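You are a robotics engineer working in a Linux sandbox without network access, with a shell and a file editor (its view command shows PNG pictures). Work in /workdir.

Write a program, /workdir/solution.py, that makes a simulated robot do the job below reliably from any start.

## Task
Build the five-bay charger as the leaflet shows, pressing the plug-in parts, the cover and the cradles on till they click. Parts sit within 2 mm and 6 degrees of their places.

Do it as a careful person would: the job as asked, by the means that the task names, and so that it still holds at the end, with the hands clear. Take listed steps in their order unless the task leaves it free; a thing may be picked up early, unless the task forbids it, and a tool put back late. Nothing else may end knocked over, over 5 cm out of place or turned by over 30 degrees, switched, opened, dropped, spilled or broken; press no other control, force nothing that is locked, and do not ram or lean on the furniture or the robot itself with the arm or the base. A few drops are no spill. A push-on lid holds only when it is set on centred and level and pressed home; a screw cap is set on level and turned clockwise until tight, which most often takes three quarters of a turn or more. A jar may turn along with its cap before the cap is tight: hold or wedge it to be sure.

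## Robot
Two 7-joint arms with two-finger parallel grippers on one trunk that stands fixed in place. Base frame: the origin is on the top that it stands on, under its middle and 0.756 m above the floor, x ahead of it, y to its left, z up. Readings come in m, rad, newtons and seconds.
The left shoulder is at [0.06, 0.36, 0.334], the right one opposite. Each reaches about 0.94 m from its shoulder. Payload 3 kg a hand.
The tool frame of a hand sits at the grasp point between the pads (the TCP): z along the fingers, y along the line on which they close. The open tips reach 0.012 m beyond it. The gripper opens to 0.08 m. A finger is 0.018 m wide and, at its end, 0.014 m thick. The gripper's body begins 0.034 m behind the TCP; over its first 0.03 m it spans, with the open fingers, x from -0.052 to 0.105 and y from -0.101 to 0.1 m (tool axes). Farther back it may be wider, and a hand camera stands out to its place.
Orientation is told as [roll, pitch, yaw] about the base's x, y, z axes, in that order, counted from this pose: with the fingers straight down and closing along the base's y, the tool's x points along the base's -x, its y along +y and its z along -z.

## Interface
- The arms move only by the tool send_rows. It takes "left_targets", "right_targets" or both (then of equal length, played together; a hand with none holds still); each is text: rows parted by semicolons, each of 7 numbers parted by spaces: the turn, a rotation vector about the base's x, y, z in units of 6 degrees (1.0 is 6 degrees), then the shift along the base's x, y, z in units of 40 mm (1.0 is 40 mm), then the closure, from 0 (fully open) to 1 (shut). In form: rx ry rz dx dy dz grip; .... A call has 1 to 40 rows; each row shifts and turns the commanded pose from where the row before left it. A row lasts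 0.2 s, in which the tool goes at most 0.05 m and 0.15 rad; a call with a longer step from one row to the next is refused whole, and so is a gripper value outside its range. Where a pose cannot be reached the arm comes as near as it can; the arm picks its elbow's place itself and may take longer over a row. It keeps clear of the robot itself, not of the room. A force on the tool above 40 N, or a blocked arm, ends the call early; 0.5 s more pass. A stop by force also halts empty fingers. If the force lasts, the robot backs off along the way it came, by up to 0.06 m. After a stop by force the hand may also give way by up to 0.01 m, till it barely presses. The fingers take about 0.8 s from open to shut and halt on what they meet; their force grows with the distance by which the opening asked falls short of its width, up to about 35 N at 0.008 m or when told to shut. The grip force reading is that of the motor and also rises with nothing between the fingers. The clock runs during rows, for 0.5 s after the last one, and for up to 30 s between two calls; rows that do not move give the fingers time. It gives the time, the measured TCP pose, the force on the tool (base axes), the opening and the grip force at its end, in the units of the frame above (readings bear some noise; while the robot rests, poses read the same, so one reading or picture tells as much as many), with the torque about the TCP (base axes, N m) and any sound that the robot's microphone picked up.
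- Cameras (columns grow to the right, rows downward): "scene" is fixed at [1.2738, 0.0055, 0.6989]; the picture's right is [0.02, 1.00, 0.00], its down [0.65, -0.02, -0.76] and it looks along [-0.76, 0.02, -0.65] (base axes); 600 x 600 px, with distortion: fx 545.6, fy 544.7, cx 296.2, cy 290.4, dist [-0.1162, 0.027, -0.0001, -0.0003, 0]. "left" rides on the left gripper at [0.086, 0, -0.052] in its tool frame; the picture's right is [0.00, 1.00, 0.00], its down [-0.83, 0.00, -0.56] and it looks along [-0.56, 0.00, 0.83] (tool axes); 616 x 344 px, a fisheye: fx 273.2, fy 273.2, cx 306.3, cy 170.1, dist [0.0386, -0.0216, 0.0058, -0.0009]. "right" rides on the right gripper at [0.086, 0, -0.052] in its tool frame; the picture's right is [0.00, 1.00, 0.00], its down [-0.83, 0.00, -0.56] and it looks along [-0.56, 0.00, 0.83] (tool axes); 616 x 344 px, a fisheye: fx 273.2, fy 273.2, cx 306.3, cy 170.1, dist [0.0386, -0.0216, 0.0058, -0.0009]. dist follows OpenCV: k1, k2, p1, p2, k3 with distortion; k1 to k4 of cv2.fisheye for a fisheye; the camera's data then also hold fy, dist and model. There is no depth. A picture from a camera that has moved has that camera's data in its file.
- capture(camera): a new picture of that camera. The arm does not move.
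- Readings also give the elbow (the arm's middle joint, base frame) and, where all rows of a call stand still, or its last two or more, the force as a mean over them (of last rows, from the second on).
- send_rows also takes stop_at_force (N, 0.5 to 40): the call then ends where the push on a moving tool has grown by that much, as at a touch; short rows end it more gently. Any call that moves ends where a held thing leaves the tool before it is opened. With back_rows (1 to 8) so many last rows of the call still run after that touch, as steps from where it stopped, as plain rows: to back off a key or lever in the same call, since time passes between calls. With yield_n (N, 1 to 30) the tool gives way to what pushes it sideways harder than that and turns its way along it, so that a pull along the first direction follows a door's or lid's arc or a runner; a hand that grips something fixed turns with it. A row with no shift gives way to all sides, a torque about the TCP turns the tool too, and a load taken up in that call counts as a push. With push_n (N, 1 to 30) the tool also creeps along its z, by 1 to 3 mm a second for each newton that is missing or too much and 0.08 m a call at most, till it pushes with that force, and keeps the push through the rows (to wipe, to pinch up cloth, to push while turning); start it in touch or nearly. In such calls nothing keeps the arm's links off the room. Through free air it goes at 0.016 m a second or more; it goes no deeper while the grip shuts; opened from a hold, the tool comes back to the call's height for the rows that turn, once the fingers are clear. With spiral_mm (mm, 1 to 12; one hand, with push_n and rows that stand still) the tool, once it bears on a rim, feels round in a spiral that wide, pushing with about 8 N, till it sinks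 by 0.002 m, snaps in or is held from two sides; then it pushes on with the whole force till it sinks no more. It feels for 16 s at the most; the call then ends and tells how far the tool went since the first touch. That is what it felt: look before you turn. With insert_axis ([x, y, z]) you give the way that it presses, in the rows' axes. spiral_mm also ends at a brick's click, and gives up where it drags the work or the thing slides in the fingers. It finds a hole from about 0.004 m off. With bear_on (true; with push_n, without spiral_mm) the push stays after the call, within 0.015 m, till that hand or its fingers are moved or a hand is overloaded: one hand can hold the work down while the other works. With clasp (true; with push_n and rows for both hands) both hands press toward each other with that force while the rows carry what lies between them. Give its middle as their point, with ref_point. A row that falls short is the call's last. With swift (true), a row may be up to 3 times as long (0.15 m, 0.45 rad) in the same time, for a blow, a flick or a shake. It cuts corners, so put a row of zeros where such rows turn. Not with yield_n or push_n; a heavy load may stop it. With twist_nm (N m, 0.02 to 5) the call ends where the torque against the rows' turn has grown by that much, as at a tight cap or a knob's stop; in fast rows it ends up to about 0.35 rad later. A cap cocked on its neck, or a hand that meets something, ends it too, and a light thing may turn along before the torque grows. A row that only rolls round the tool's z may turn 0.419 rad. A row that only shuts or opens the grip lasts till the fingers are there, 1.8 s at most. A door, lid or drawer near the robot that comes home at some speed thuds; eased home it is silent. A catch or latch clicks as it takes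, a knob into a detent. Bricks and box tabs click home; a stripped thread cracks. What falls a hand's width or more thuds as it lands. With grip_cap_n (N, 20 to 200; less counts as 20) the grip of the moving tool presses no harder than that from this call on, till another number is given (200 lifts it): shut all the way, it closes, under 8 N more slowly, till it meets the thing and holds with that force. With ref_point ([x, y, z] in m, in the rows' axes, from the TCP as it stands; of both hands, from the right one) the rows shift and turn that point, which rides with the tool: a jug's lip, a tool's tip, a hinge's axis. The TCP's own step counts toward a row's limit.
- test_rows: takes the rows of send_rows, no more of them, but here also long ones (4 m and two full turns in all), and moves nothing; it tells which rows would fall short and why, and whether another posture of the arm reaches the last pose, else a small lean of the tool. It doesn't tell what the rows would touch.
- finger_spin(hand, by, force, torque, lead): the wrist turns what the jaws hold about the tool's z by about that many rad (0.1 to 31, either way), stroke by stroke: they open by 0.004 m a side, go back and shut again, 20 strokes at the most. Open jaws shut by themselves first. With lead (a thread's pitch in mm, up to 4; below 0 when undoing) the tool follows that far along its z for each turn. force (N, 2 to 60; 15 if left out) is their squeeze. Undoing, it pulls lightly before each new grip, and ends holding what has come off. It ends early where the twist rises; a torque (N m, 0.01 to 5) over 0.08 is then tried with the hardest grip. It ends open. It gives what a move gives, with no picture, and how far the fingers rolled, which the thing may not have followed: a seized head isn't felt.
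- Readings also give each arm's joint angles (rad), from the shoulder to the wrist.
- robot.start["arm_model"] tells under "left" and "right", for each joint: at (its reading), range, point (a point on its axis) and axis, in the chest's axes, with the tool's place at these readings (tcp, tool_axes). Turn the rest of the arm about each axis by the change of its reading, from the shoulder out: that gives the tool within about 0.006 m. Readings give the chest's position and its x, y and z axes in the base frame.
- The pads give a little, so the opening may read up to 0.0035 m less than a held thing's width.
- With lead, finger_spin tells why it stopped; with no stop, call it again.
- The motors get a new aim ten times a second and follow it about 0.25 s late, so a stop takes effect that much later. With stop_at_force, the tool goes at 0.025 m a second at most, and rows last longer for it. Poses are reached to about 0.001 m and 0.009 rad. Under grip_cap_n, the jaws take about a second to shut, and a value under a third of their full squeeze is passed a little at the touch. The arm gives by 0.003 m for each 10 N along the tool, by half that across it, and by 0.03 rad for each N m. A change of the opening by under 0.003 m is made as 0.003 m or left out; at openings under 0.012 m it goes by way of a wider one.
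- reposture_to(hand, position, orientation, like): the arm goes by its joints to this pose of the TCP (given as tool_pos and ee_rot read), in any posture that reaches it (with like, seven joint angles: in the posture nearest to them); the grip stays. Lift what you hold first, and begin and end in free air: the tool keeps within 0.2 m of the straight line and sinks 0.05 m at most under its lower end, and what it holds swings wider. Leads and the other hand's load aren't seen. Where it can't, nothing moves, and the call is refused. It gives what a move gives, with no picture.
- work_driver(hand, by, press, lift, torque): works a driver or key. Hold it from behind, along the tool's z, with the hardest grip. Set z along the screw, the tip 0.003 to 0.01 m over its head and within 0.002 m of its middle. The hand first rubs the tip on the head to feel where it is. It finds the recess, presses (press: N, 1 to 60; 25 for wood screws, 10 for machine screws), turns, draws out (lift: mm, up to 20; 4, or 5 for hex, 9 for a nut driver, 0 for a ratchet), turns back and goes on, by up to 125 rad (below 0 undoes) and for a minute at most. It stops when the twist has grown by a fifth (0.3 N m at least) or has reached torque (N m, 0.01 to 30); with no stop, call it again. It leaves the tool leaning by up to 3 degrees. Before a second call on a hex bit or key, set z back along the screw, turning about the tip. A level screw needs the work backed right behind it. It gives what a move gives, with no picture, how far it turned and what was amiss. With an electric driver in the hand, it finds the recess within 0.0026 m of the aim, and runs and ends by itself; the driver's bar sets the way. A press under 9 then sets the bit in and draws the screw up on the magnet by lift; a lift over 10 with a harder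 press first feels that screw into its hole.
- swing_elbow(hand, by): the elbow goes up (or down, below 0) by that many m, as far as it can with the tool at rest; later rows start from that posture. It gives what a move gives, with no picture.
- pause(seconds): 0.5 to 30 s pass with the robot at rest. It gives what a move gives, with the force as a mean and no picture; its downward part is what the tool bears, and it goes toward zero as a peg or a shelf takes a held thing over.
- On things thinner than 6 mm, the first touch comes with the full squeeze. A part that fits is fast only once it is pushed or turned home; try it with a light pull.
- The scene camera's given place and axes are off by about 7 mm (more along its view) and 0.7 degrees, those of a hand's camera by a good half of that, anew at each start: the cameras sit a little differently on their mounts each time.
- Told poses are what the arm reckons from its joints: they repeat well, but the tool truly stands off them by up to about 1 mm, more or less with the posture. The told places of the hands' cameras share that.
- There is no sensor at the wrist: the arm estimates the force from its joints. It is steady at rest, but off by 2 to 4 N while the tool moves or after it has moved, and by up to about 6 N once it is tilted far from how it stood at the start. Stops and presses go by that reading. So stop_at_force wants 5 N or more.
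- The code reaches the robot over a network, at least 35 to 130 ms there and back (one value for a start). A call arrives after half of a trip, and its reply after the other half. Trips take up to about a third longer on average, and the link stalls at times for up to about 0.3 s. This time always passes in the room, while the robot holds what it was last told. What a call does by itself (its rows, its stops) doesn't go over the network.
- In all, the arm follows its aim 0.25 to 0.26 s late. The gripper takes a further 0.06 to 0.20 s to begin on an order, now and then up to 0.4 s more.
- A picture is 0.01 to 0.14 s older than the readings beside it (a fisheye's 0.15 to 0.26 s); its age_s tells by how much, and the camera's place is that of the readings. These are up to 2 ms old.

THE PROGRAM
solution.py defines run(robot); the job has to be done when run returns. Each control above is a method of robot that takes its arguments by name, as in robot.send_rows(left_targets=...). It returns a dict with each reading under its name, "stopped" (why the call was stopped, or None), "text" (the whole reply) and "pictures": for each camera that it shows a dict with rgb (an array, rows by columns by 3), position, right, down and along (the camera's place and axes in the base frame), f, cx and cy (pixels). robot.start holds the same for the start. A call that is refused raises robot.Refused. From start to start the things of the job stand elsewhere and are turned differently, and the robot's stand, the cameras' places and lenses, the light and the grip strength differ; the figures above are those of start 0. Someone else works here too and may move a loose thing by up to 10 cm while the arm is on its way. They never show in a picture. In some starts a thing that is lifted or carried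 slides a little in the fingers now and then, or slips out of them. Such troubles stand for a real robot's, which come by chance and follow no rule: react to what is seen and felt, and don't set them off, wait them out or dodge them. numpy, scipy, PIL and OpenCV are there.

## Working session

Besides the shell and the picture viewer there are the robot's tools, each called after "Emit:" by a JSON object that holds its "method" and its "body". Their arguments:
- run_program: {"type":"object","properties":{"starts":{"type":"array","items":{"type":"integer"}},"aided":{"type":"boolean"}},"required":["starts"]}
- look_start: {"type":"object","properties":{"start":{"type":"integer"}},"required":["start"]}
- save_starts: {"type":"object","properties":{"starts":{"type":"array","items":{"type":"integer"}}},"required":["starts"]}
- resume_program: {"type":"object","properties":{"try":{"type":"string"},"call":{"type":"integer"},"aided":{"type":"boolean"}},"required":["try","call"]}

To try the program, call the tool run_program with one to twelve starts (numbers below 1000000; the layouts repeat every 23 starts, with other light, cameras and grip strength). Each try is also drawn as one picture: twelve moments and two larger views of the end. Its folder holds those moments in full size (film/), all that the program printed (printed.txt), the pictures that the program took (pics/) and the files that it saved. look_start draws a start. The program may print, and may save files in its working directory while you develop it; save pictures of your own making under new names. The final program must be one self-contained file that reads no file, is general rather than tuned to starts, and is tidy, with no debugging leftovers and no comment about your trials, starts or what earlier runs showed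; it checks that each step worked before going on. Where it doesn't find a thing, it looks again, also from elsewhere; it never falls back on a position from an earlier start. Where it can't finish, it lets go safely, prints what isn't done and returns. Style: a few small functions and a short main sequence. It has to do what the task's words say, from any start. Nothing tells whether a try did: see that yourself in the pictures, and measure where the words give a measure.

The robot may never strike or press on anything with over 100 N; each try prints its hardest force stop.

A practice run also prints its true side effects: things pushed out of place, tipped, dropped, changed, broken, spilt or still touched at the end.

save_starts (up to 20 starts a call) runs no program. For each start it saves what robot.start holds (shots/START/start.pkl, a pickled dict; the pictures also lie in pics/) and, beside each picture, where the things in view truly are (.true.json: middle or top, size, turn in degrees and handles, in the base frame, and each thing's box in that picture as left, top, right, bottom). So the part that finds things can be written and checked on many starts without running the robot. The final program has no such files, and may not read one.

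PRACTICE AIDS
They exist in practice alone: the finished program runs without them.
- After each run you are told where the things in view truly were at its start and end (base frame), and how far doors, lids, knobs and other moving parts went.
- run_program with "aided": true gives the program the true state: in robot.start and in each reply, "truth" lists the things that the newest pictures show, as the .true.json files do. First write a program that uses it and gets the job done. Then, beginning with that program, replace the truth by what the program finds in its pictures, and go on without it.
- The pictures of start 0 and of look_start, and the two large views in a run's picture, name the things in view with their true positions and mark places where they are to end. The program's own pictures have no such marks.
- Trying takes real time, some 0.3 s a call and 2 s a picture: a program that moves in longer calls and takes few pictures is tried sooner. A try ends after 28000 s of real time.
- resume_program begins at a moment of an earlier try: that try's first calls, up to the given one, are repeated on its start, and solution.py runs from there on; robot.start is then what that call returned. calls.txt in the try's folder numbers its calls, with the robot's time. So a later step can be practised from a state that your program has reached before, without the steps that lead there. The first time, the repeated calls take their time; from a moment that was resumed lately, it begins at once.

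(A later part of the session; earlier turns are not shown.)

Emit:
{"method": "run_program", "body": {"starts": [52,56,57,58,62,64,65,66,67,68,49], "aided": true}}

```text
start 52: the program did not end by itself; ended at 89 s after 71 calls; force stops 0; side effects: none; picture: runs/027_start52/film.png
truly, at the start (base frame, m): power inlet middle [0.273, 0.092, 0.014], turned -10.0 degrees; ballast bar middle [0.345, 0.134, 0.012], turned -93.0 degrees; ballast bar middle [0.602, 0.381, 0.012], turned 85.0 degrees; charger circuit board middle [0.536, 0.197, 0.019], turned 41.0 degrees; contact block middle [0.784, 0.147, 0.004], turned 9.0 degrees; contact block middle [0.812, 0.25, 0.013], turned 14.0 degrees; contact block middle [0.832, 0.387, 0.013], turned 31.0 degrees; contact block middle [0.789, 0.309, 0.013], turned 21.0 degrees; contact block middle [0.789, 0.201, 0.013], turned 24.0 degrees; controller module middle [0.825, 0.423, 0.005], turned -56.0 degrees; charger cover middle [0.481, 0.261, 0.02], turned 41.0 degrees; charger cradle middle [0.568, 0.005, 0.021], turned -83.0 degrees; charger cradle middle [0.325, 0.033, 0.021], turned -26.0 degrees; charger cradle middle [0.415, -0.142, 0.018], turned -11.0 degrees; charger cradle middle [0.24, 0.019, 0.021], turned 63.0 degrees; charger cradle middle [0.403, 0.073, 0.021], turned -35.0 degrees
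truly, at the end (base frame, m): power inlet middle [0.273, 0.092, 0.014], turned -10.0 degrees; ballast bar middle [0.345, 0.134, 0.012], turned -93.0 degrees; ballast bar middle [0.602, 0.381, 0.012], turned 85.0 degrees; charger circuit board middle [0.536, 0.197, 0.019], turned 41.0 degrees; contact block middle [0.784, 0.147, 0.004], turned 9.0 degrees; contact block middle [0.812, 0.25, 0.013], turned 14.0 degrees; contact block middle [0.832, 0.387, 0.013], turned 31.0 degrees; contact block middle [0.789, 0.309, 0.013], turned 21.0 degrees; contact block middle [0.789, 0.201, 0.013], turned 24.0 degrees; controller module middle [0.825, 0.423, 0.005], turned -56.0 degrees; charger cover middle [0.481, 0.261, 0.02], turned 41.0 degrees; charger cradle middle [0.568, 0.005, 0.021], turned -83.0 degrees; charger cradle middle [0.325, 0.033, 0.021], turned -26.0 degrees; charger cradle middle [0.415, -0.142, 0.018], turned -11.0 degrees; charger cradle middle [0.24, 0.019, 0.021], turned 63.0 degrees; charger cradle middle [0.403, 0.073, 0.021], turned -35.0 degrees

start 56: the program ran to its end; ended at 1813 s after 847 calls; force stops 0; side effects: none; picture: runs/027_start56/film.png
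truly, at the start (base frame, m): power inlet middle [0.568, 0.046, 0.004], turned 144.0 degrees; ballast bar middle [0.298, 0.187, 0.01], turned 55.0 degrees; ballast bar middle [0.632, 0.394, 0.01], turned -48.0 degrees; charger circuit board middle [0.53, 0.247, 0.018], turned 40.0 degrees; contact block middle [0.821, 0.317, 0.011], turned -39.0 degrees; contact block middle [0.807, 0.289, 0.011], turned -29.0 degrees; contact block middle [0.807, 0.408, 0.011], turned -142.0 degrees; contact block middle [0.764, 0.187, 0.002], turned 35.0 degrees; contact block middle [0.766, 0.329, 0.011], turned 114.0 degrees; controller module middle [0.678, 0.496, 0.012], turned 163.0 degrees; charger cover middle [0.477, 0.312, 0.019], turned 40.0 degrees; charger cradle middle [0.466, 0.043, 0.02], turned 40.0 degrees; charger cradle middle [0.433, -0.035, 0.02], turned -157.0 degrees; charger cradle middle [0.257, 0.072, 0.02], turned -14.0 degrees; charger cradle middle [0.422, 0.127, 0.02], turned -84.0 degrees; charger cradle middle [0.364, 0.06, 0.02], turned 40.0 degrees
truly, at the end (base frame, m): power inlet middle [0.684, 0.253, 0.018], turned 40.0 degrees; contact block middle [0.587, 0.18, 0.034], turned 40.0 degrees; contact block middle [0.552, 0.151, 0.034], turned 40.0 degrees; contact block middle [0.516, 0.122, 0.034], turned -140.0 degrees; charger cover middle [0.591, 0.176, 0.031], turned 40.0 degrees; charger cradle middle [0.52, 0.117, 0.051], turned 40.0 degrees; charger cradle middle [0.627, 0.205, 0.051], turned 40.0 degrees; charger cradle middle [0.556, 0.147, 0.051], turned 40.0 degrees; charger cradle middle [0.662, 0.234, 0.051], turned 40.0 degrees; charger cradle middle [0.591, 0.176, 0.051], turned 40.0 degrees
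Setback: the contact block slipped out of the fingers.
Setback: the contact block slipped out of the fingers.
Setback: the contact block slipped out of the fingers.
The charger is built.

start 57: the program ran to its end; ended at 1716 s after 806 calls; force stops 0; side effects: none; picture: runs/027_start57/film.png
truly, at the start (base frame, m): power inlet middle [0.343, 0.067, 0.016], turned -132.0 degrees; ballast bar middle [0.336, 0.13, 0.014], turned 69.0 degrees; ballast bar middle [0.669, 0.442, 0.014], turned -46.0 degrees; charger circuit board middle [0.557, 0.226, 0.021], turned 49.0 degrees; contact block middle [0.795, 0.222, 0.006], turned 105.0 degrees; contact block middle [0.724, 0.296, 0.015], turned -161.0 degrees; contact block middle [0.83, 0.423, 0.015], turned -168.0 degrees; contact block middle [0.811, 0.29, 0.015], turned -13.0 degrees; contact block middle [0.664, 0.317, 0.015], turned 69.0 degrees; controller module middle [0.682, 0.511, 0.016], turned -174.0 degrees; charger cover middle [0.493, 0.281, 0.022], turned 49.0 degrees; charger cradle middle [0.547, -0.014, 0.023], turned -130.0 degrees; charger cradle middle [0.469, 0.075, 0.023], turned -100.0 degrees; charger cradle middle [0.372, -0.054, 0.023], turned -139.0 degrees; charger cradle middle [0.332, 0.01, 0.023], turned -161.0 degrees; charger cradle middle [0.422, 0.014, 0.023], turned 49.0 degrees
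truly, at the end (base frame, m): power inlet middle [0.706, 0.256, 0.021], turned 49.0 degrees; contact block middle [0.593, 0.135, 0.037], turned 49.0 degrees; contact block middle [0.623, 0.169, 0.037], turned 49.0 degrees; contact block middle [0.563, 0.1, 0.037], turned -131.0 degrees; charger cover middle [0.627, 0.165, 0.034], turned 49.0 degrees; charger cradle middle [0.688, 0.234, 0.054], turned 49.0 degrees; charger cradle middle [0.567, 0.095, 0.054], turned 49.0 degrees; charger cradle middle [0.597, 0.13, 0.054], turned 49.0 degrees; charger cradle middle [0.658, 0.2, 0.054], turned 49.0 degrees; charger cradle middle [0.627, 0.165, 0.054], turned 49.0 degrees
The charger is built.

start 58: the program did not end by itself; ended at 109 s after 71 calls; force stops 0; side effects: none; picture: runs/027_start58/film.png
truly, at the start (base frame, m): power inlet middle [0.415, -0.13, 0.008], turned -39.0 degrees; ballast bar middle [0.358, 0.082, 0.005], turned 141.0 degrees; ballast bar middle [0.671, 0.402, 0.005], turned 104.0 degrees; charger circuit board middle [0.569, 0.186, 0.013], turned 45.0 degrees; contact block middle [0.737, 0.22, 0.006], turned 132.0 degrees; contact block middle [0.807, 0.252, 0.006], turned 179.0 degrees; contact block middle [0.68, 0.262, 0.006], turned -79.0 degrees; contact block middle [0.832, 0.174, -0.003], turned -85.0 degrees; contact block middle [0.735, 0.337, 0.006], turned -95.0 degrees; controller module middle [0.905, 0.304, 0.007], turned 135.0 degrees; charger cover middle [0.51, 0.246, 0.014], turned 45.0 degrees; charger cradle middle [0.576, -0.061, 0.01], turned -56.0 degrees; charger cradle middle [0.445, 0.014, 0.015], turned -134.0 degrees; charger cradle middle [0.31, 0.039, 0.015], turned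 -39.0 degrees; charger cradle middle [0.367, -0.059, 0.015], turned -114.0 degrees; charger cradle middle [0.46, -0.166, 0.013], turned -107.0 degrees
truly, at the end (base frame, m): power inlet middle [0.415, -0.13, 0.008], turned -39.0 degrees; ballast bar middle [0.358, 0.082, 0.005], turned 141.0 degrees; ballast bar middle [0.671, 0.402, 0.005], turned 104.0 degrees; charger circuit board middle [0.569, 0.186, 0.013], turned 45.0 degrees; contact block middle [0.737, 0.22, 0.006], turned 132.0 degrees; contact block middle [0.807, 0.252, 0.006], turned 179.0 degrees; contact block middle [0.68, 0.262, 0.006], turned -79.0 degrees; contact block middle [0.832, 0.174, -0.003], turned -85.0 degrees; contact block middle [0.735, 0.337, 0.006], turned -95.0 degrees; controller module middle [0.905, 0.304, 0.007], turned 135.0 degrees; charger cover middle [0.51, 0.246, 0.014], turned 45.0 degrees; charger cradle middle [0.576, -0.061, 0.01], turned -56.0 degrees; charger cradle middle [0.445, 0.014, 0.015], turned -134.0 degrees; charger cradle middle [0.31, 0.039, 0.015], turned -39.0 degrees; charger cradle middle [0.367, -0.059, 0.015], turned -114.0 degrees; charger cradle middle [0.46, -0.166, 0.013], turned -107.0 degrees

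start 62: the program ran to its end; ended at 1624 s after 774 calls; force stops 0; side effects: none; picture: runs/027_start62/film.png
truly, at the start (base frame, m): power inlet middle [0.463, -0.057, 0.011], turned -42.0 degrees; ballast bar middle [0.342, 0.117, 0.009], turned -3.0 degrees; ballast bar middle [0.599, 0.468, 0.009], turned -112.0 degrees; charger circuit board middle [0.518, 0.206, 0.016], turned 48.0 degrees; contact block middle [0.621, 0.321, 0.01], turned -132.0 degrees; contact block middle [0.781, 0.224, 0.002], turned -128.0 degrees; contact block middle [0.63, 0.284, 0.01], turned 50.0 degrees; contact block middle [0.79, 0.326, 0.01], turned -41.0 degrees; contact block middle [0.721, 0.214, 0.01], turned 19.0 degrees; controller module middle [0.726, 0.434, 0.011], turned 26.0 degrees; charger cover middle [0.456, 0.262, 0.017], turned 48.0 degrees; charger cradle middle [0.575, -0.001, 0.015], turned 83.0 degrees; charger cradle middle [0.258, -0.05, 0.014], turned 0.0 degrees; charger cradle middle [0.438, -0.144, 0.017], turned -172.0 degrees; charger cradle middle [0.392, 0.024, 0.018], turned -103.0 degrees; charger cradle middle [0.269, 0.058, 0.018], turned -165.0 degrees
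truly, at the end (base frame, m): power inlet middle [0.669, 0.233, 0.016], turned 48.0 degrees; contact block middle [0.583, 0.147, 0.032], turned 48.0 degrees; contact block middle [0.553, 0.113, 0.032], turned -132.0 degrees; contact block middle [0.522, 0.079, 0.032], turned 49.0 degrees; charger cover middle [0.588, 0.143, 0.029], turned 48.0 degrees; charger cradle middle [0.527, 0.075, 0.049], turned 48.0 degrees; charger cradle middle [0.557, 0.109, 0.049], turned 48.0 degrees; charger cradle middle [0.65, 0.211, 0.049], turned 48.0 degrees; charger cradle middle [0.619, 0.177, 0.049], turned 48.0 degrees; charger cradle middle [0.588, 0.143, 0.049], turned 48.0 degrees
The charger is built.

start 64: the program ran to its end; ended at 1628 s after 777 calls; force stops 0; side effects: none; picture: runs/027_start64/film.png
truly, at the start (base frame, m): power inlet middle [0.467, -0.133, 0.016], turned -124.0 degrees; ballast bar middle [0.413, 0.121, 0.013], turned -77.0 degrees; ballast bar middle [0.71, 0.396, 0.013], turned 61.0 degrees; charger circuit board middle [0.59, 0.194, 0.021], turned 45.0 degrees; contact block middle [0.856, 0.226, 0.014], turned -82.0 degrees; contact block middle [0.817, 0.239, 0.014], turned -112.0 degrees; contact block middle [0.876, 0.382, 0.014], turned 7.0 degrees; contact block middle [0.822, 0.302, 0.014], turned -131.0 degrees; contact block middle [0.769, 0.261, 0.014], turned 61.0 degrees; controller module middle [0.713, 0.471, 0.015], turned 58.0 degrees; charger cover middle [0.531, 0.253, 0.022], turned 45.0 degrees; charger cradle middle [0.544, -0.015, 0.023], turned 45.0 degrees; charger cradle middle [0.511, 0.043, 0.023], turned 42.0 degrees; charger cradle middle [0.54, -0.117, 0.018], turned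 -33.0 degrees; charger cradle middle [0.683, 0.027, 0.018], turned -43.0 degrees; charger cradle middle [0.361, 0.002, 0.023], turned 19.0 degrees
truly, at the end (base frame, m): power inlet middle [0.743, 0.213, 0.021], turned 45.0 degrees; contact block middle [0.651, 0.132, 0.037], turned 44.0 degrees; contact block middle [0.586, 0.068, 0.037], turned 44.0 degrees; contact block middle [0.619, 0.1, 0.037], turned 44.0 degrees; charger cover middle [0.656, 0.128, 0.034], turned 45.0 degrees; charger cradle middle [0.689, 0.16, 0.054], turned 45.0 degrees; charger cradle middle [0.591, 0.063, 0.054], turned 45.0 degrees; charger cradle middle [0.656, 0.128, 0.054], turned 44.0 degrees; charger cradle middle [0.722, 0.192, 0.054], turned 45.0 degrees; charger cradle middle [0.623, 0.096, 0.054], turned 45.0 degrees
The charger is built.

start 65: the program ran to its end; ended at 1662 s after 821 calls; force stops 0; side effects: none; picture: runs/027_start65/film.png
truly, at the start (base frame, m): power inlet middle [0.36, -0.021, 0.01], turned -120.0 degrees; ballast bar middle [0.39, 0.08, 0.008], turned -127.0 degrees; ballast bar middle [0.606, 0.387, 0.008], turned -59.0 degrees; charger circuit board middle [0.54, 0.215, 0.015], turned 53.0 degrees; contact block middle [0.699, 0.289, 0.009], turned 90.0 degrees; contact block middle [0.68, 0.365, 0.009], turned -144.0 degrees; contact block middle [0.844, 0.352, 0.009], turned 126.0 degrees; contact block middle [0.805, 0.31, 0.009], turned 41.0 degrees; contact block middle [0.688, 0.401, 0.009], turned 147.0 degrees; controller module middle [0.784, 0.44, 0.01], turned 164.0 degrees; charger cover middle [0.473, 0.265, 0.017], turned 53.0 degrees; charger cradle middle [0.583, -0.027, 0.013],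 turned -35.0 degrees; charger cradle middle [0.485, -0.019, 0.017], turned 76.0 degrees; charger cradle middle [0.43, 0.028, 0.017], turned 57.0 degrees; charger cradle middle [0.397, -0.06, 0.017], turned 54.0 degrees; charger cradle middle [0.287, 0.079, 0.017], turned 111.0 degrees
truly, at the end (base frame, m): power inlet middle [0.688, 0.255, 0.015], turned 53.0 degrees; contact block middle [0.556, 0.089, 0.031], turned -125.0 degrees; contact block middle [0.583, 0.125, 0.031], turned 53.0 degrees; contact block middle [0.611, 0.162, 0.031], turned 53.0 degrees; charger cover middle [0.616, 0.159, 0.029], turned 53.0 degrees; charger cradle middle [0.671, 0.232, 0.049], turned 53.0 degrees; charger cradle middle [0.56, 0.085, 0.049], turned 53.0 degrees; charger cradle middle [0.616, 0.159, 0.049], turned 53.0 degrees; charger cradle middle [0.644, 0.196, 0.049], turned 53.0 degrees; charger cradle middle [0.588, 0.122, 0.049], turned 53.0 degrees
The charger is built.

start 66: the program ran to its end; ended at 1626 s after 778 calls; force stops 1, the hardest at 40 N; side effects: none; picture: runs/027_start66/film.png
truly, at the start (base frame, m): power inlet middle [0.383, -0.052, 0.011], turned 51.0 degrees; ballast bar middle [0.355, 0.06, 0.008], turned -76.0 degrees; ballast bar middle [0.634, 0.425, 0.008], turned 84.0 degrees; charger circuit board middle [0.567, 0.197, 0.016], turned 46.0 degrees; contact block middle [0.881, 0.267, 0.001], turned -129.0 degrees; contact block middle [0.768, 0.283, 0.009], turned -56.0 degrees; contact block middle [0.666, 0.471, 0.009], turned -100.0 degrees; contact block middle [0.737, 0.369, 0.009], turned 73.0 degrees; contact block middle [0.796, 0.328, 0.009], turned 0.0 degrees; controller module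 middle [0.76, 0.185, 0.01], turned -104.0 degrees; charger cover middle [0.506, 0.255, 0.017], turned 46.0 degrees; charger cradle middle [0.527, -0.013, 0.018], turned 46.0 degrees; charger cradle middle [0.433, -0.033, 0.018], turned -37.0 degrees; charger cradle middle [0.438, -0.145, 0.018], turned -102.0 degrees; charger cradle middle [0.457, 0.066, 0.018], turned 174.0 degrees; charger cradle middle [0.314, -0.063, 0.014], turned 2.0 degrees
truly, at the end (base frame, m): power inlet middle [0.717, 0.22, 0.016], turned 47.0 degrees; contact block middle [0.629, 0.137, 0.032], turned 46.0 degrees; contact block middle [0.566, 0.07, 0.032], turned -133.0 degrees; contact block middle [0.598, 0.104, 0.032], turned 46.0 degrees; contact block middle [0.693, 0.204, 0.032], turned 46.0 degrees; contact block middle [0.661, 0.17, 0.032], turned -133.0 degrees; charger cover middle [0.634, 0.133, 0.029], turned 47.0 degrees; charger cradle middle [0.571, 0.066, 0.049], turned 46.0 degrees; charger cradle middle [0.634, 0.133, 0.049], turned 46.0 degrees; charger cradle middle [0.666, 0.166, 0.049], turned 47.0 degrees; charger cradle middle [0.697, 0.2, 0.049], turned 47.0 degrees; charger cradle middle [0.602, 0.1, 0.049], turned 46.0 degrees
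The charger is built.

start 67: the program ran to its end; ended at 1917 s after 937 calls; force stops 0; side effects: none; picture: runs/027_start67/film.png
truly, at the start (base frame, m): power inlet middle [0.47, -0.104, 0.016], turned 162.0 degrees; ballast bar middle [0.383, 0.127, 0.014], turned 143.0 degrees; ballast bar middle [0.669, 0.419, 0.014], turned -126.0 degrees; charger circuit board middle [0.565, 0.208, 0.021], turned 50.0 degrees; contact block middle [0.833, 0.29, 0.015], turned -115.0 degrees; contact block middle [0.721, 0.38, 0.015], turned 114.0 degrees; contact block middle [0.849, 0.442, 0.007], turned -46.0 degrees; contact block middle [0.852, 0.23, 0.006], turned 155.0 degrees; contact block middle [0.885, 0.284, 0.006], turned 124.0 degrees; controller module middle [0.756, 0.48, 0.016], turned -109.0 degrees; charger cover middle [0.501, 0.262, 0.022], turned 50.0 degrees; charger cradle middle [0.543, -0.013, 0.023], turned 138.0 degrees; charger cradle middle [0.419, -0.053, 0.023], turned -91.0 degrees; charger cradle middle [0.344, -0.018, 0.023], turned 145.0 degrees; charger cradle middle [0.444, 0.051, 0.023], turned 80.0 degrees; charger cradle middle [0.319, 0.081, 0.023], turned 10.0 degrees
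truly, at the end (base frame, m): power inlet middle [0.713, 0.239, 0.021], turned 50.0 degrees; contact block middle [0.66, 0.186, 0.037], turned -130.0 degrees; contact block middle [0.601, 0.116, 0.037], turned 50.0 degrees; contact block middle [0.571, 0.081, 0.037], turned -131.0 degrees; contact block middle [0.63, 0.151, 0.037], turned 49.0 degrees; charger cover middle [0.635, 0.147, 0.035], turned 50.0 degrees; charger cradle middle [0.575, 0.077, 0.054], turned 50.0 degrees; charger cradle middle [0.695, 0.217, 0.054], turned 49.0 degrees; charger cradle middle [0.605, 0.112, 0.054], turned 50.0 degrees; charger cradle middle [0.635, 0.147, 0.054], turned 50.0 degrees; charger cradle middle [0.665, 0.182, 0.054], turned 50.0 degrees
Setback: the circuit board slipped out of the fingers.
Setback: the cradle slipped out of the fingers.
Setback: the fingers missed the cradle.
Setback: the fingers missed the cradle.
The charger is built.

start 68: the program ran to its end; ended at 2033 s after 973 calls; force stops 0; side effects: none; picture: runs/027_start68/film.png
truly, at the start (base frame, m): power inlet middle [0.283, 0.088, 0.015], turned -67.0 degrees; ballast bar middle [0.259, 0.125, 0.013], turned 45.0 degrees; ballast bar middle [0.667, 0.422, 0.013], turned 146.0 degrees; charger circuit board middle [0.53, 0.208, 0.02], turned 45.0 degrees; contact block middle [0.757, 0.272, 0.014], turned 126.0 degrees; contact block middle [0.794, 0.322, 0.014], turned 129.0 degrees; contact block middle [0.792, 0.366, 0.014], turned 134.0 degrees; contact block middle [0.847, 0.271, 0.006], turned -134.0 degrees; contact block middle [0.674, 0.317, 0.014], turned 143.0 degrees; controller module middle [0.719, 0.465, 0.015], turned -59.0 degrees;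 charger cover middle [0.471, 0.268, 0.021], turned 45.0 degrees; charger cradle middle [0.483, -0.001, 0.022], turned 45.0 degrees; charger cradle middle [0.316, -0.063, 0.022], turned -26.0 degrees; charger cradle middle [0.416, -0.139, 0.022], turned 28.0 degrees; charger cradle middle [0.418, 0.1, 0.022], turned -30.0 degrees; charger cradle middle [0.364, 0.022, 0.022], turned -146.0 degrees
truly, at the end (base frame, m): power inlet middle [0.682, 0.227, 0.02], turned 45.0 degrees; contact block middle [0.559, 0.114, 0.036], turned 45.0 degrees; contact block middle [0.591, 0.146, 0.036], turned 45.0 degrees; contact block middle [0.526, 0.081, 0.036], turned -136.0 degrees; charger cover middle [0.596, 0.142, 0.034], turned 45.0 degrees; charger cradle middle [0.531, 0.077, 0.053], turned 45.0 degrees; charger cradle middle [0.563, 0.109, 0.053], turned 45.0 degrees; charger cradle middle [0.596, 0.142, 0.053], turned 45.0 degrees; charger cradle middle [0.661, 0.207, 0.053], turned 45.0 degrees; charger cradle middle [0.629, 0.174, 0.053], turned 45.0 degrees
Setback: the ballast bar slipped out of the fingers.
Setback: the fingers missed the ballast bar.
Setback: the fingers missed the ballast bar.
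Setback: the contact block no longer lies where it was.
Setback: the cradle slipped out of the fingers.
The charger is built.

start 49: the program ran to its end; ended at 1628 s after 778 calls; force stops 0; side effects: none; picture: runs/027_start49/film.png
truly, at the start (base frame, m): power inlet middle [0.401, 0.053, 0.012], turned 158.0 degrees; ballast bar middle [0.388, 0.143, 0.01], turned -177.0 degrees; ballast bar middle [0.564, 0.477, 0.01], turned -27.0 degrees; charger circuit board middle [0.521, 0.285, 0.017], turned 60.0 degrees; contact block middle [0.627, 0.485, 0.011], turned 111.0 degrees; contact block middle [0.753, 0.323, 0.003], turned -128.0 degrees; contact block middle [0.638, 0.549, 0.011], turned -66.0 degrees; contact block middle [0.758, 0.377, 0.011], turned 91.0 degrees; contact block middle [0.817, 0.397, 0.002], turned -1.0 degrees; controller module middle [0.675, 0.51, 0.012], turned 26.0 degrees; charger cover middle [0.448, 0.327, 0.019], turned 60.0 degrees; charger cradle middle [0.559, 0.047, 0.019], turned 161.0 degrees; charger cradle middle [0.349, 0.022, 0.019], turned -134.0 degrees; charger cradle middle [0.498, -0.068, 0.019], turned -3.0 degrees; charger cradle middle [0.467, 0.129, 0.019], turned -125.0 degrees; charger cradle middle [0.624, 0.101, 0.016], turned 115.0 degrees
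truly, at the end (base frame, m): contact block middle [0.595, 0.24, 0.033], turned 60.0 degrees; contact block middle [0.549, 0.161, 0.033], turned 60.0 degrees; contact block middle [0.572, 0.2, 0.033], turned 60.0 degrees; charger cover middle [0.6, 0.238, 0.031], turned 60.0 degrees; charger cradle middle [0.623, 0.277, 0.051], turned 60.0 degrees; charger cradle middle [0.577, 0.198, 0.051], turned 60.0 degrees; charger cradle middle [0.6, 0.238, 0.051], turned 60.0 degrees; charger cradle middle [0.647, 0.317, 0.051], turned 60.0 degrees; charger cradle middle [0.554, 0.158, 0.051], turned 60.0 degrees
The charger is built.
```

```bash
cd /workdir; for s in 52 58; do ls -la --time-style=full-iso runs/027_start$s; cat runs/027_start$s/printed.txt; cut -c1-300 runs/027_start$s/notes.txt; tail -4 runs/027_start$s/calls.txt; done; tail -qn1 runs/027_*/notes.txt; ls -l --time-style=full-iso runs/027_*/solution.py; free -m; dmesg 2>/dev/null | tail -5
```

```text
total 1220
drwxr-xr-x  4 agent agent    4096 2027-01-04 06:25:58.460134716 +0000 .
drwxr-xr-x 66 agent agent    4096 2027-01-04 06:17:51.200114164 +0000 ..
-rw-r--r--  1 agent agent    1458 1970-01-01 00:00:00.000000000 +0000 calls.txt
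drwxr-xr-x  2 agent agent    4096 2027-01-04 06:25:57.584134679 +0000 film
-rw-r--r--  1 agent agent 1141681 1970-01-01 00:00:00.000000000 +0000 film.png
-rw-r--r--  1 agent agent    1297 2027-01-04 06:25:02.648132362 +0000 notes.txt
drwxr-xr-x  2 agent agent    4096 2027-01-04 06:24:55.780132072 +0000 pics
-rw-r--r--  1 agent agent       0 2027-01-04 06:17:47.084113990 +0000 printed.txt
-rw-r--r--  1 agent agent   79017 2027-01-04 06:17:46.739606852 +0000 solution.py
[18] cal left 0.59 [ 0.01 -0.   -0.    5.32 -1.37 -3.91] [  0.     0.     0.01  19.94   6.07 -13.24]
[32] cal right 0.42 [-0.    0.   -0.01 -3.56 -1.17  2.41] [ 0.    0.   -0.    0.2   0.31 -0.02]
[65] survey ('circuit board', array([-0., 93., 12.]), np.float64(0.78)) ('cover', array([  1., 177.,  14.]), np.float64(0.64)) ('cradle', array([-182.,   86.,   14.]), np.float64(0.78)) ('cradle', array([-341.,  152.,   14.]), np.float64(0.77)) ('cradle', array([-101.,  -73.,   14.]), np.float64(0.7
[71] inspect power inlet [-267.85  185.26    7.2 ] 16 (array([-267.7,  185. ,    6.8]), np.float64(0.77))
68 84.8 s reposture_to
69 85.3 s capture
70 88.6 s reposture_to
71 89.2 s capture
total 1300
drwxr-xr-x  4 agent agent    4096 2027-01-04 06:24:26.008130816 +0000 .
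drwxr-xr-x 66 agent agent    4096 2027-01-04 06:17:51.200114164 +0000 ..
-rw-r--r--  1 agent agent    1463 1970-01-01 00:00:00.000000000 +0000 calls.txt
drwxr-xr-x  2 agent agent    4096 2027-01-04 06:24:25.780130807 +0000 film
-rw-r--r--  1 agent agent 1221811 1970-01-01 00:00:00.000000000 +0000 film.png
-rw-r--r--  1 agent agent    1291 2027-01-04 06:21:32.952123517 +0000 notes.txt
drwxr-xr-x  2 agent agent    4096 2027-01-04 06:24:19.740130552 +0000 pics
-rw-r--r--  1 agent agent       0 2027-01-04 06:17:20.902613482 +0000 printed.txt
-rw-r--r--  1 agent agent   79017 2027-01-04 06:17:20.562152628 +0000 solution.py
[18] cal left 0.66 [-0.01 -0.01  0.   -0.94  1.27  2.67] [ 0.    0.   -0.01  1.88 -1.02 -9.43]
[32] cal right 0.66 [-0.01 -0.    0.    3.99 -2.35 -3.87] [ 0.    0.   -0.    0.64 -0.06 -0.12]
[65] survey ('circuit board', array([-0., 93., 12.]), np.float64(0.82)) ('cover', array([  0., 177.,  14.]), np.float64(0.68)) ('cradle', array([-287.,  171.,   14.]), np.float64(0.84)) ('cradle', array([-316.,   60.,   14.]), np.float64(0.83)) ('cradle', array([-209.,   57.,   14.]), np.float64(0.8
[71] inspect power inlet [-331.54  -24.45    7.19] 16 (array([-331.2,  -24.7,    7.4]), np.float64(0.84))
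68 107.0 s reposture_to
69 107.0 s capture
70 108.8 s reposture_to
71 108.9 s capture
[778] time 2673.89 335.57
[71] inspect power inlet [-267.85  185.26    7.2 ] 16 (array([-267.7,  185. ,    6.8]), np.float64(0.77))
[847] time 2783.98 403.61
[806] time 2746.21 341.33
[71] inspect power inlet [-331.54  -24.45    7.19] 16 (array([-331.2,  -24.7,    7.4]), np.float64(0.84))
[774] time 2570.45 317.71
[777] time 2706.32 370.39
[821] time 2695.55 330.69
[778] time 2672.02 343.31
[937] time 2822.47 351.91
[973] time 2990.94 447.76
-rw-r--r-- 1 agent agent 79017 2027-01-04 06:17:19.586426530 +0000 runs/027_start49/solution.py
-rw-r--r-- 1 agent agent 79017 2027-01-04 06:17:46.739606852 +0000 runs/027_start52/solution.py
-rw-r--r-- 1 agent agent 79017 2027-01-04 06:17:33.254016256 +0000 runs/027_start56/solution.py
-rw-r--r-- 1 agent agent 79017 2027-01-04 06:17:34.673685462 +0000 runs/027_start57/solution.py
-rw-r--r-- 1 agent agent 79017 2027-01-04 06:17:20.562152628 +0000 runs/027_start58/solution.py
-rw-r--r-- 1 agent agent 79017 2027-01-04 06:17:51.207742238 +0000 runs/027_start62/solution.py
-rw-r--r-- 1 agent agent 79017 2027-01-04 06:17:18.990611924 +0000 runs/027_start64/solution.py
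-rw-r--r-- 1 agent agent 79017 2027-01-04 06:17:30.528907117 +0000 runs/027_start65/solution.py
-rw-r--r-- 1 agent agent 79017 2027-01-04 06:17:20.524408261 +0000 runs/027_start66/solution.py
-rw-r--r-- 1 agent agent 79017 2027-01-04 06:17:34.679074385 +0000 runs/027_start67/solution.py
-rw-r--r-- 1 agent agent 79017 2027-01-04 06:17:48.993768024 +0000 runs/027_start68/solution.py
               total        used        free      shared  buff/cache   available
Mem:            3984         368        3563          13         291        3616
Swap:              0           0           0
```

```bash
cd /workdir && cat dev/build.sh && wc -l src/*.py && cat src/70_planning.py && cat dev/q1.py
```

```text
#!/bin/bash
# build.sh [extra files]: solution.py = src + extras
cd /workdir; cat src/*.py "$@" > solution.py; python3 -m py_compile solution.py && wc -l solution.py
  120 src/10_geometry.py
  165 src/20_models.py
  183 src/30_vision.py
  138 src/40_arm.py
   79 src/50_finding.py
  152 src/55_parts.py
  191 src/60_bench.py
  137 src/70_planning.py
  269 src/80_skills.py
 1434 total


# ---------------------------------------------------------------- planning grasps

SHIFTS = np.array([(x, 0, z) for x in (-12, -9, -6.5, -4.5, -3, -1.5, 0, 1.5, 3, 4.5, 6.5, 9, 12) for z in range(-16, -1)])
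TAKING, LEAVING = 8, 4  # how much wider than a part the fingers stand
Move = collections.namedtuple("Move", "arm shove grasp width spare goal")


@functools.cache
def grasps_of(part):
    """Tool poses on a part, by turn and shift, the width gripped for each turn, and how poor each hold is."""
    pad = np.array([(x, 0, z) for x in np.arange(-7.75, 8, 0.5) for z in np.arange(-5.25, 12, 0.5)])
    grasps, widths, touch, costs = [], [], [], []
    for (limits,), axes in part.handles:
        for axis, angle, flip in itertools.product(axes, range(0, 360, 10), (0, np.pi)):
            turn = pose(np.mean(limits, 1), np.c_[np.cross(axis, np.roll(axis, 1)), axis, np.roll(axis, 1)]) \
                @ pose(turn=Y * angle * DEG) @ pose(turn=Z * flip)
            grasps.append(turn @ [pose(shift) for shift in SHIFTS])
            widths.append(np.ptp(limits, axis=1) @ axis)
            touch.append((distance(np.array([limits]), apply(turn, pad + SHIFTS[:, None])) < 0).mean(1))
            clear = room_for(fingers(widths[-1] + 6), grasps[-1], [Thing(part, np.eye(4))], 2) > 1.4
            costs.append(np.where(clear, 0.04 * abs(SHIFTS[:, 0]), np.inf))
    return np.array(grasps), np.array(widths), 2 * np.sqrt(np.max(touch) / np.maximum(touch, 1e-9)) + costs


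def cramp(part, frame, things, spare, shunned=()):
    """For each grasp of a part in this pose, the cost of its tilt and of its nearness to things."""
    grasps, widths, poor = grasps_of(part)
    costs, tools = np.full(poor.shape, np.inf, np.float32), frame @ grasps
    for width in set(widths[widths + spare <= 80]):
        chosen = (widths[:, None] == width) & (tools[..., 2, 2] < -0.55) & (poor < 1.5 * poor.min(1, keepdims=True) + 6)
        swept = [finger for wider in (*np.arange(-2, spare, 28), spare) for finger in fingers(width + wider)]
        room = np.min([room_for(swept, tools[chosen], things, 2.5), room_for(WRIST, tools[chosen], things, 5.5) - 3,
                       room_for(WRIST, tools[chosen], shunned, 10.5) - 8], 0)
        costs[chosen] = np.where(room > 0.5, 0.6 * (2.5 - room) ** 2 + 2 * (1 + tools[chosen, 2, 2]), np.inf)
    return costs


def effort(bench, tools, wanted):
    """For each arm and wanted tool pose, the strain on the arm; infinite if out of reach or near the room's things."""
    costs = np.full((len(bench.workers), *wanted.shape), np.inf, np.float32)
    for n, arm in enumerate(bench.workers):
        costs[n, wanted] = bench.postures(arm, tools[wanted])[1] + n
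    return costs


def free_spots(bench, thing):
    """A few places on the tray, well apart, with room to set the thing down."""
    cells = grid(np.arange(-300, 301, 20), np.arange(-40, 181, 20)).reshape(-1, 3)
    room = gaps(cells + 4 * Z, [other for other in bench.things(thing) if other.shape is not TRAY], 70)
    score = room - 0.1 * abs(norm(apply(bench.kit, cells) - bench.workers[0].pivots[0], axis=1) - 600)
    spots = []
    while len(spots) < 3 and room[score.argmax()] > thing.shape.radius + 15:
        spots.append(cells[score.argmax()])
        score[norm(cells - spots[-1], axis=1) < 130] -= 100
    return spots


def others_loose(bench, thing):
    return [Thing(other.shape.solid, other.pose) for other in bench.loose if other is not thing]


def stations(bench, thing, seats):
    """The seats, the free nests and the poses to rest a thing in on the tray, and the toll of each hold at each."""
    part, loose, spots = thing.shape, others_loose(bench, thing), free_spots(bench, thing)
    frames = seats + [pose((x, y, 8)) @ twin for x, y in NESTS for twin in part.twins
                      if part.host is BOARD and gaps(np.array([(x, y, 10)]), loose, 15)[0] > 14]
    cramps = [cramp(part, frame, bench.things(thing) + bench.room, LEAVING if n < len(seats) else TAKING, loose)
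              for n, frame in enumerate(frames)]
    on_tray = slice(len(frames), None)
    for up in part.rests if spots else ():
        rests = [lying(part, up, heading * DEG) for heading in range(0, 360, 30)]
        rests = [pose(spot - Z * apply(rest, part.hull)[:, 2].min()) @ rest for spot in spots for rest in rests]
        frames += rests
        cramps += [cramp(part, rests[0], [Thing(TRAY, np.eye(4))], TAKING)] * len(rests)
    frames, cramps = np.array(frames), np.array(cramps)
    tools, wanted = frames[:, None] @ grasps_of(part)[0][:, len(SHIFTS) // 2], cramps.min(2) < np.inf
    things, free = loose + [other for other in bench.things(thing) if other.shape is not TRAY], wanted[on_tray]
    free[free] = room_for(WRIST + fingers(40), tools[on_tray][free], things, 9) > 8
    return frames, cramps[:, None] + effort(bench, tools, wanted).swapaxes(0, 1)[..., None]


def ways_on(part, tolls, seat_count):
    """The cost of finishing from each station and hold, with the part landed there a step askew either way or true."""
    turns = np.arange(tolls.shape[2]).reshape(-1, 36, 2)
    landings = np.array([tolls[:, :, np.roll(turns, step, 1).ravel()] + abs(step) for step in (-1, 0, 1)])
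    landings[::2, :seat_count] = np.inf
    landing, to_go = landings.min(0), np.float32([0] * seat_count + [np.inf] * (len(tolls) - seat_count))
    for _ in range(5):
        onward = landing + to_go[:, None, None, None]
        to_go = np.minimum(to_go, (tolls + np.float32(onward.min(0) + grasps_of(part)[2] + 2)).min((1, 2, 3)))
    landings += to_go[:, None, None, None]
    return landings


def shoves(thing):
    """The thing's pose, then those that closing jaws can twist or slide it into; each with the jaws' spare width."""
    part, middle = thing.shape, thing.pose @ pose(thing.shape.middle)
    steps = [np.r_[Z * twist / part.radius, 0, 0, 0] for twist in (0, 4, -4, 8, -8, 12, -12)]
    steps += [np.r_[0, 0, 0, axis * slide] for axis in thing.pose[:3, :3].T if abs(axis[2]) < 0.05 for slide in (25, -25)]
    for step in steps:
        start = nudged(middle, step) @ pose(-part.middle)
        sizes = abs(apply(inv(start) @ thing.pose, part.hull) - part.middle).max(0)
        yield start, round(TAKING + 2 * (sizes - part.high + part.middle).max())


def plan(bench, thing, seats, setbacks):
    """The first move of the easiest way into one of the seats, setting the part down to grip it anew where need be.

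    A part may be set down one step askew, from where it settles flat. One that the jaws have shoved is
    only put down on the side that it lay on. After setbacks, chance helps to choose among similar ways.
    """
    part, (grasps, widths, poor) = thing.shape, grasps_of(thing.shape)
    frames, tolls = stations(bench, thing, seats)
    chance, vary, options = np.random.default_rng(setbacks), min(0.7 * setbacks, 3), []
    onward = ways_on(part, tolls + vary * chance.random((*tolls.shape[:3], 1), np.float32), len(seats))
    for start, spare in shoves(thing):
        aside = norm(np.cross(part.middle - apply(inv(start), thing.middle), grasps[:, :1, :3, 1]), axis=2) > 1
        totals = onward.min((0, 1)) + poor + min(spare - TAKING, 6) + np.where(aside, np.inf, 0) \
            + cramp(part, start, bench.things(thing) + bench.room, spare, others_loose(bench, thing))
        totals += effort(bench, start @ grasps, totals.min(0) < np.inf) + 2 * vary * chance.random((*totals.shape[:2], 1))
        hold = np.unravel_index(totals.argmin(), totals.shape)
        options.append((totals[hold], start, spare, *hold, *divmod(onward[(..., *hold)].argmin(), len(frames))))
        if options[0][0] < 20:
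            break
        onward[:, :len(seats)] = onward[:, frames[:, 2, :3] @ thing.pose[2, :3] < 0.9] = np.inf
    cost, start, spare, arm, turn, shift, step, station = min(options, key=lambda option: option[0])
    if cost == np.inf:
        raise Trouble(f"there is no way to grip the {part.name}")
    goal = frames[station]
    if step != 1:
        foot = pose((*apply(goal, part.middle)[:2], apply(goal, part.hull)[:, 2].min() + 3))
        axis = (goal @ grasps[turn - turn % 2, shift])[:3, 1]
        goal = raised(foot @ pose(turn=axis * (1 - step) * 10 * DEG) @ inv(foot) @ goal, 1)
    note("plan", cost + 2, bench.workers[arm].side, widths[turn], SHIFTS[shift], "twist", spare - TAKING, "tilt", [round(np.arccos(-(f @ grasps[turn, shift])[2, 2] * 0.99999) / DEG) for f in (thing.pose, frames[station], goal)], goal[:3, 3], goal[2, :3])
    return Move(bench.workers[arm], inv(thing.pose) @ start, grasps[turn, shift], widths[turn], spare, goal)
exec(open('/workdir/dev/lg.py').read())
import time
def note(*a): print(*a)
for run,i,part,near in (('016_start3',695,CRADLE,(-316,-65,14)),('016_start9',398,BLOCK,(258,-86,0))):
    L=Log(run);b=L.bench(min(k for k in L.V if k>i));t=min((t for t in b.loose if t.shape is part),key=lambda t:norm(t.middle-near))
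    t0=time.time();plan(b,t,[s@w for s in b.free_seats(part) for w in part.twins],0);print(time.time()-t0)
```

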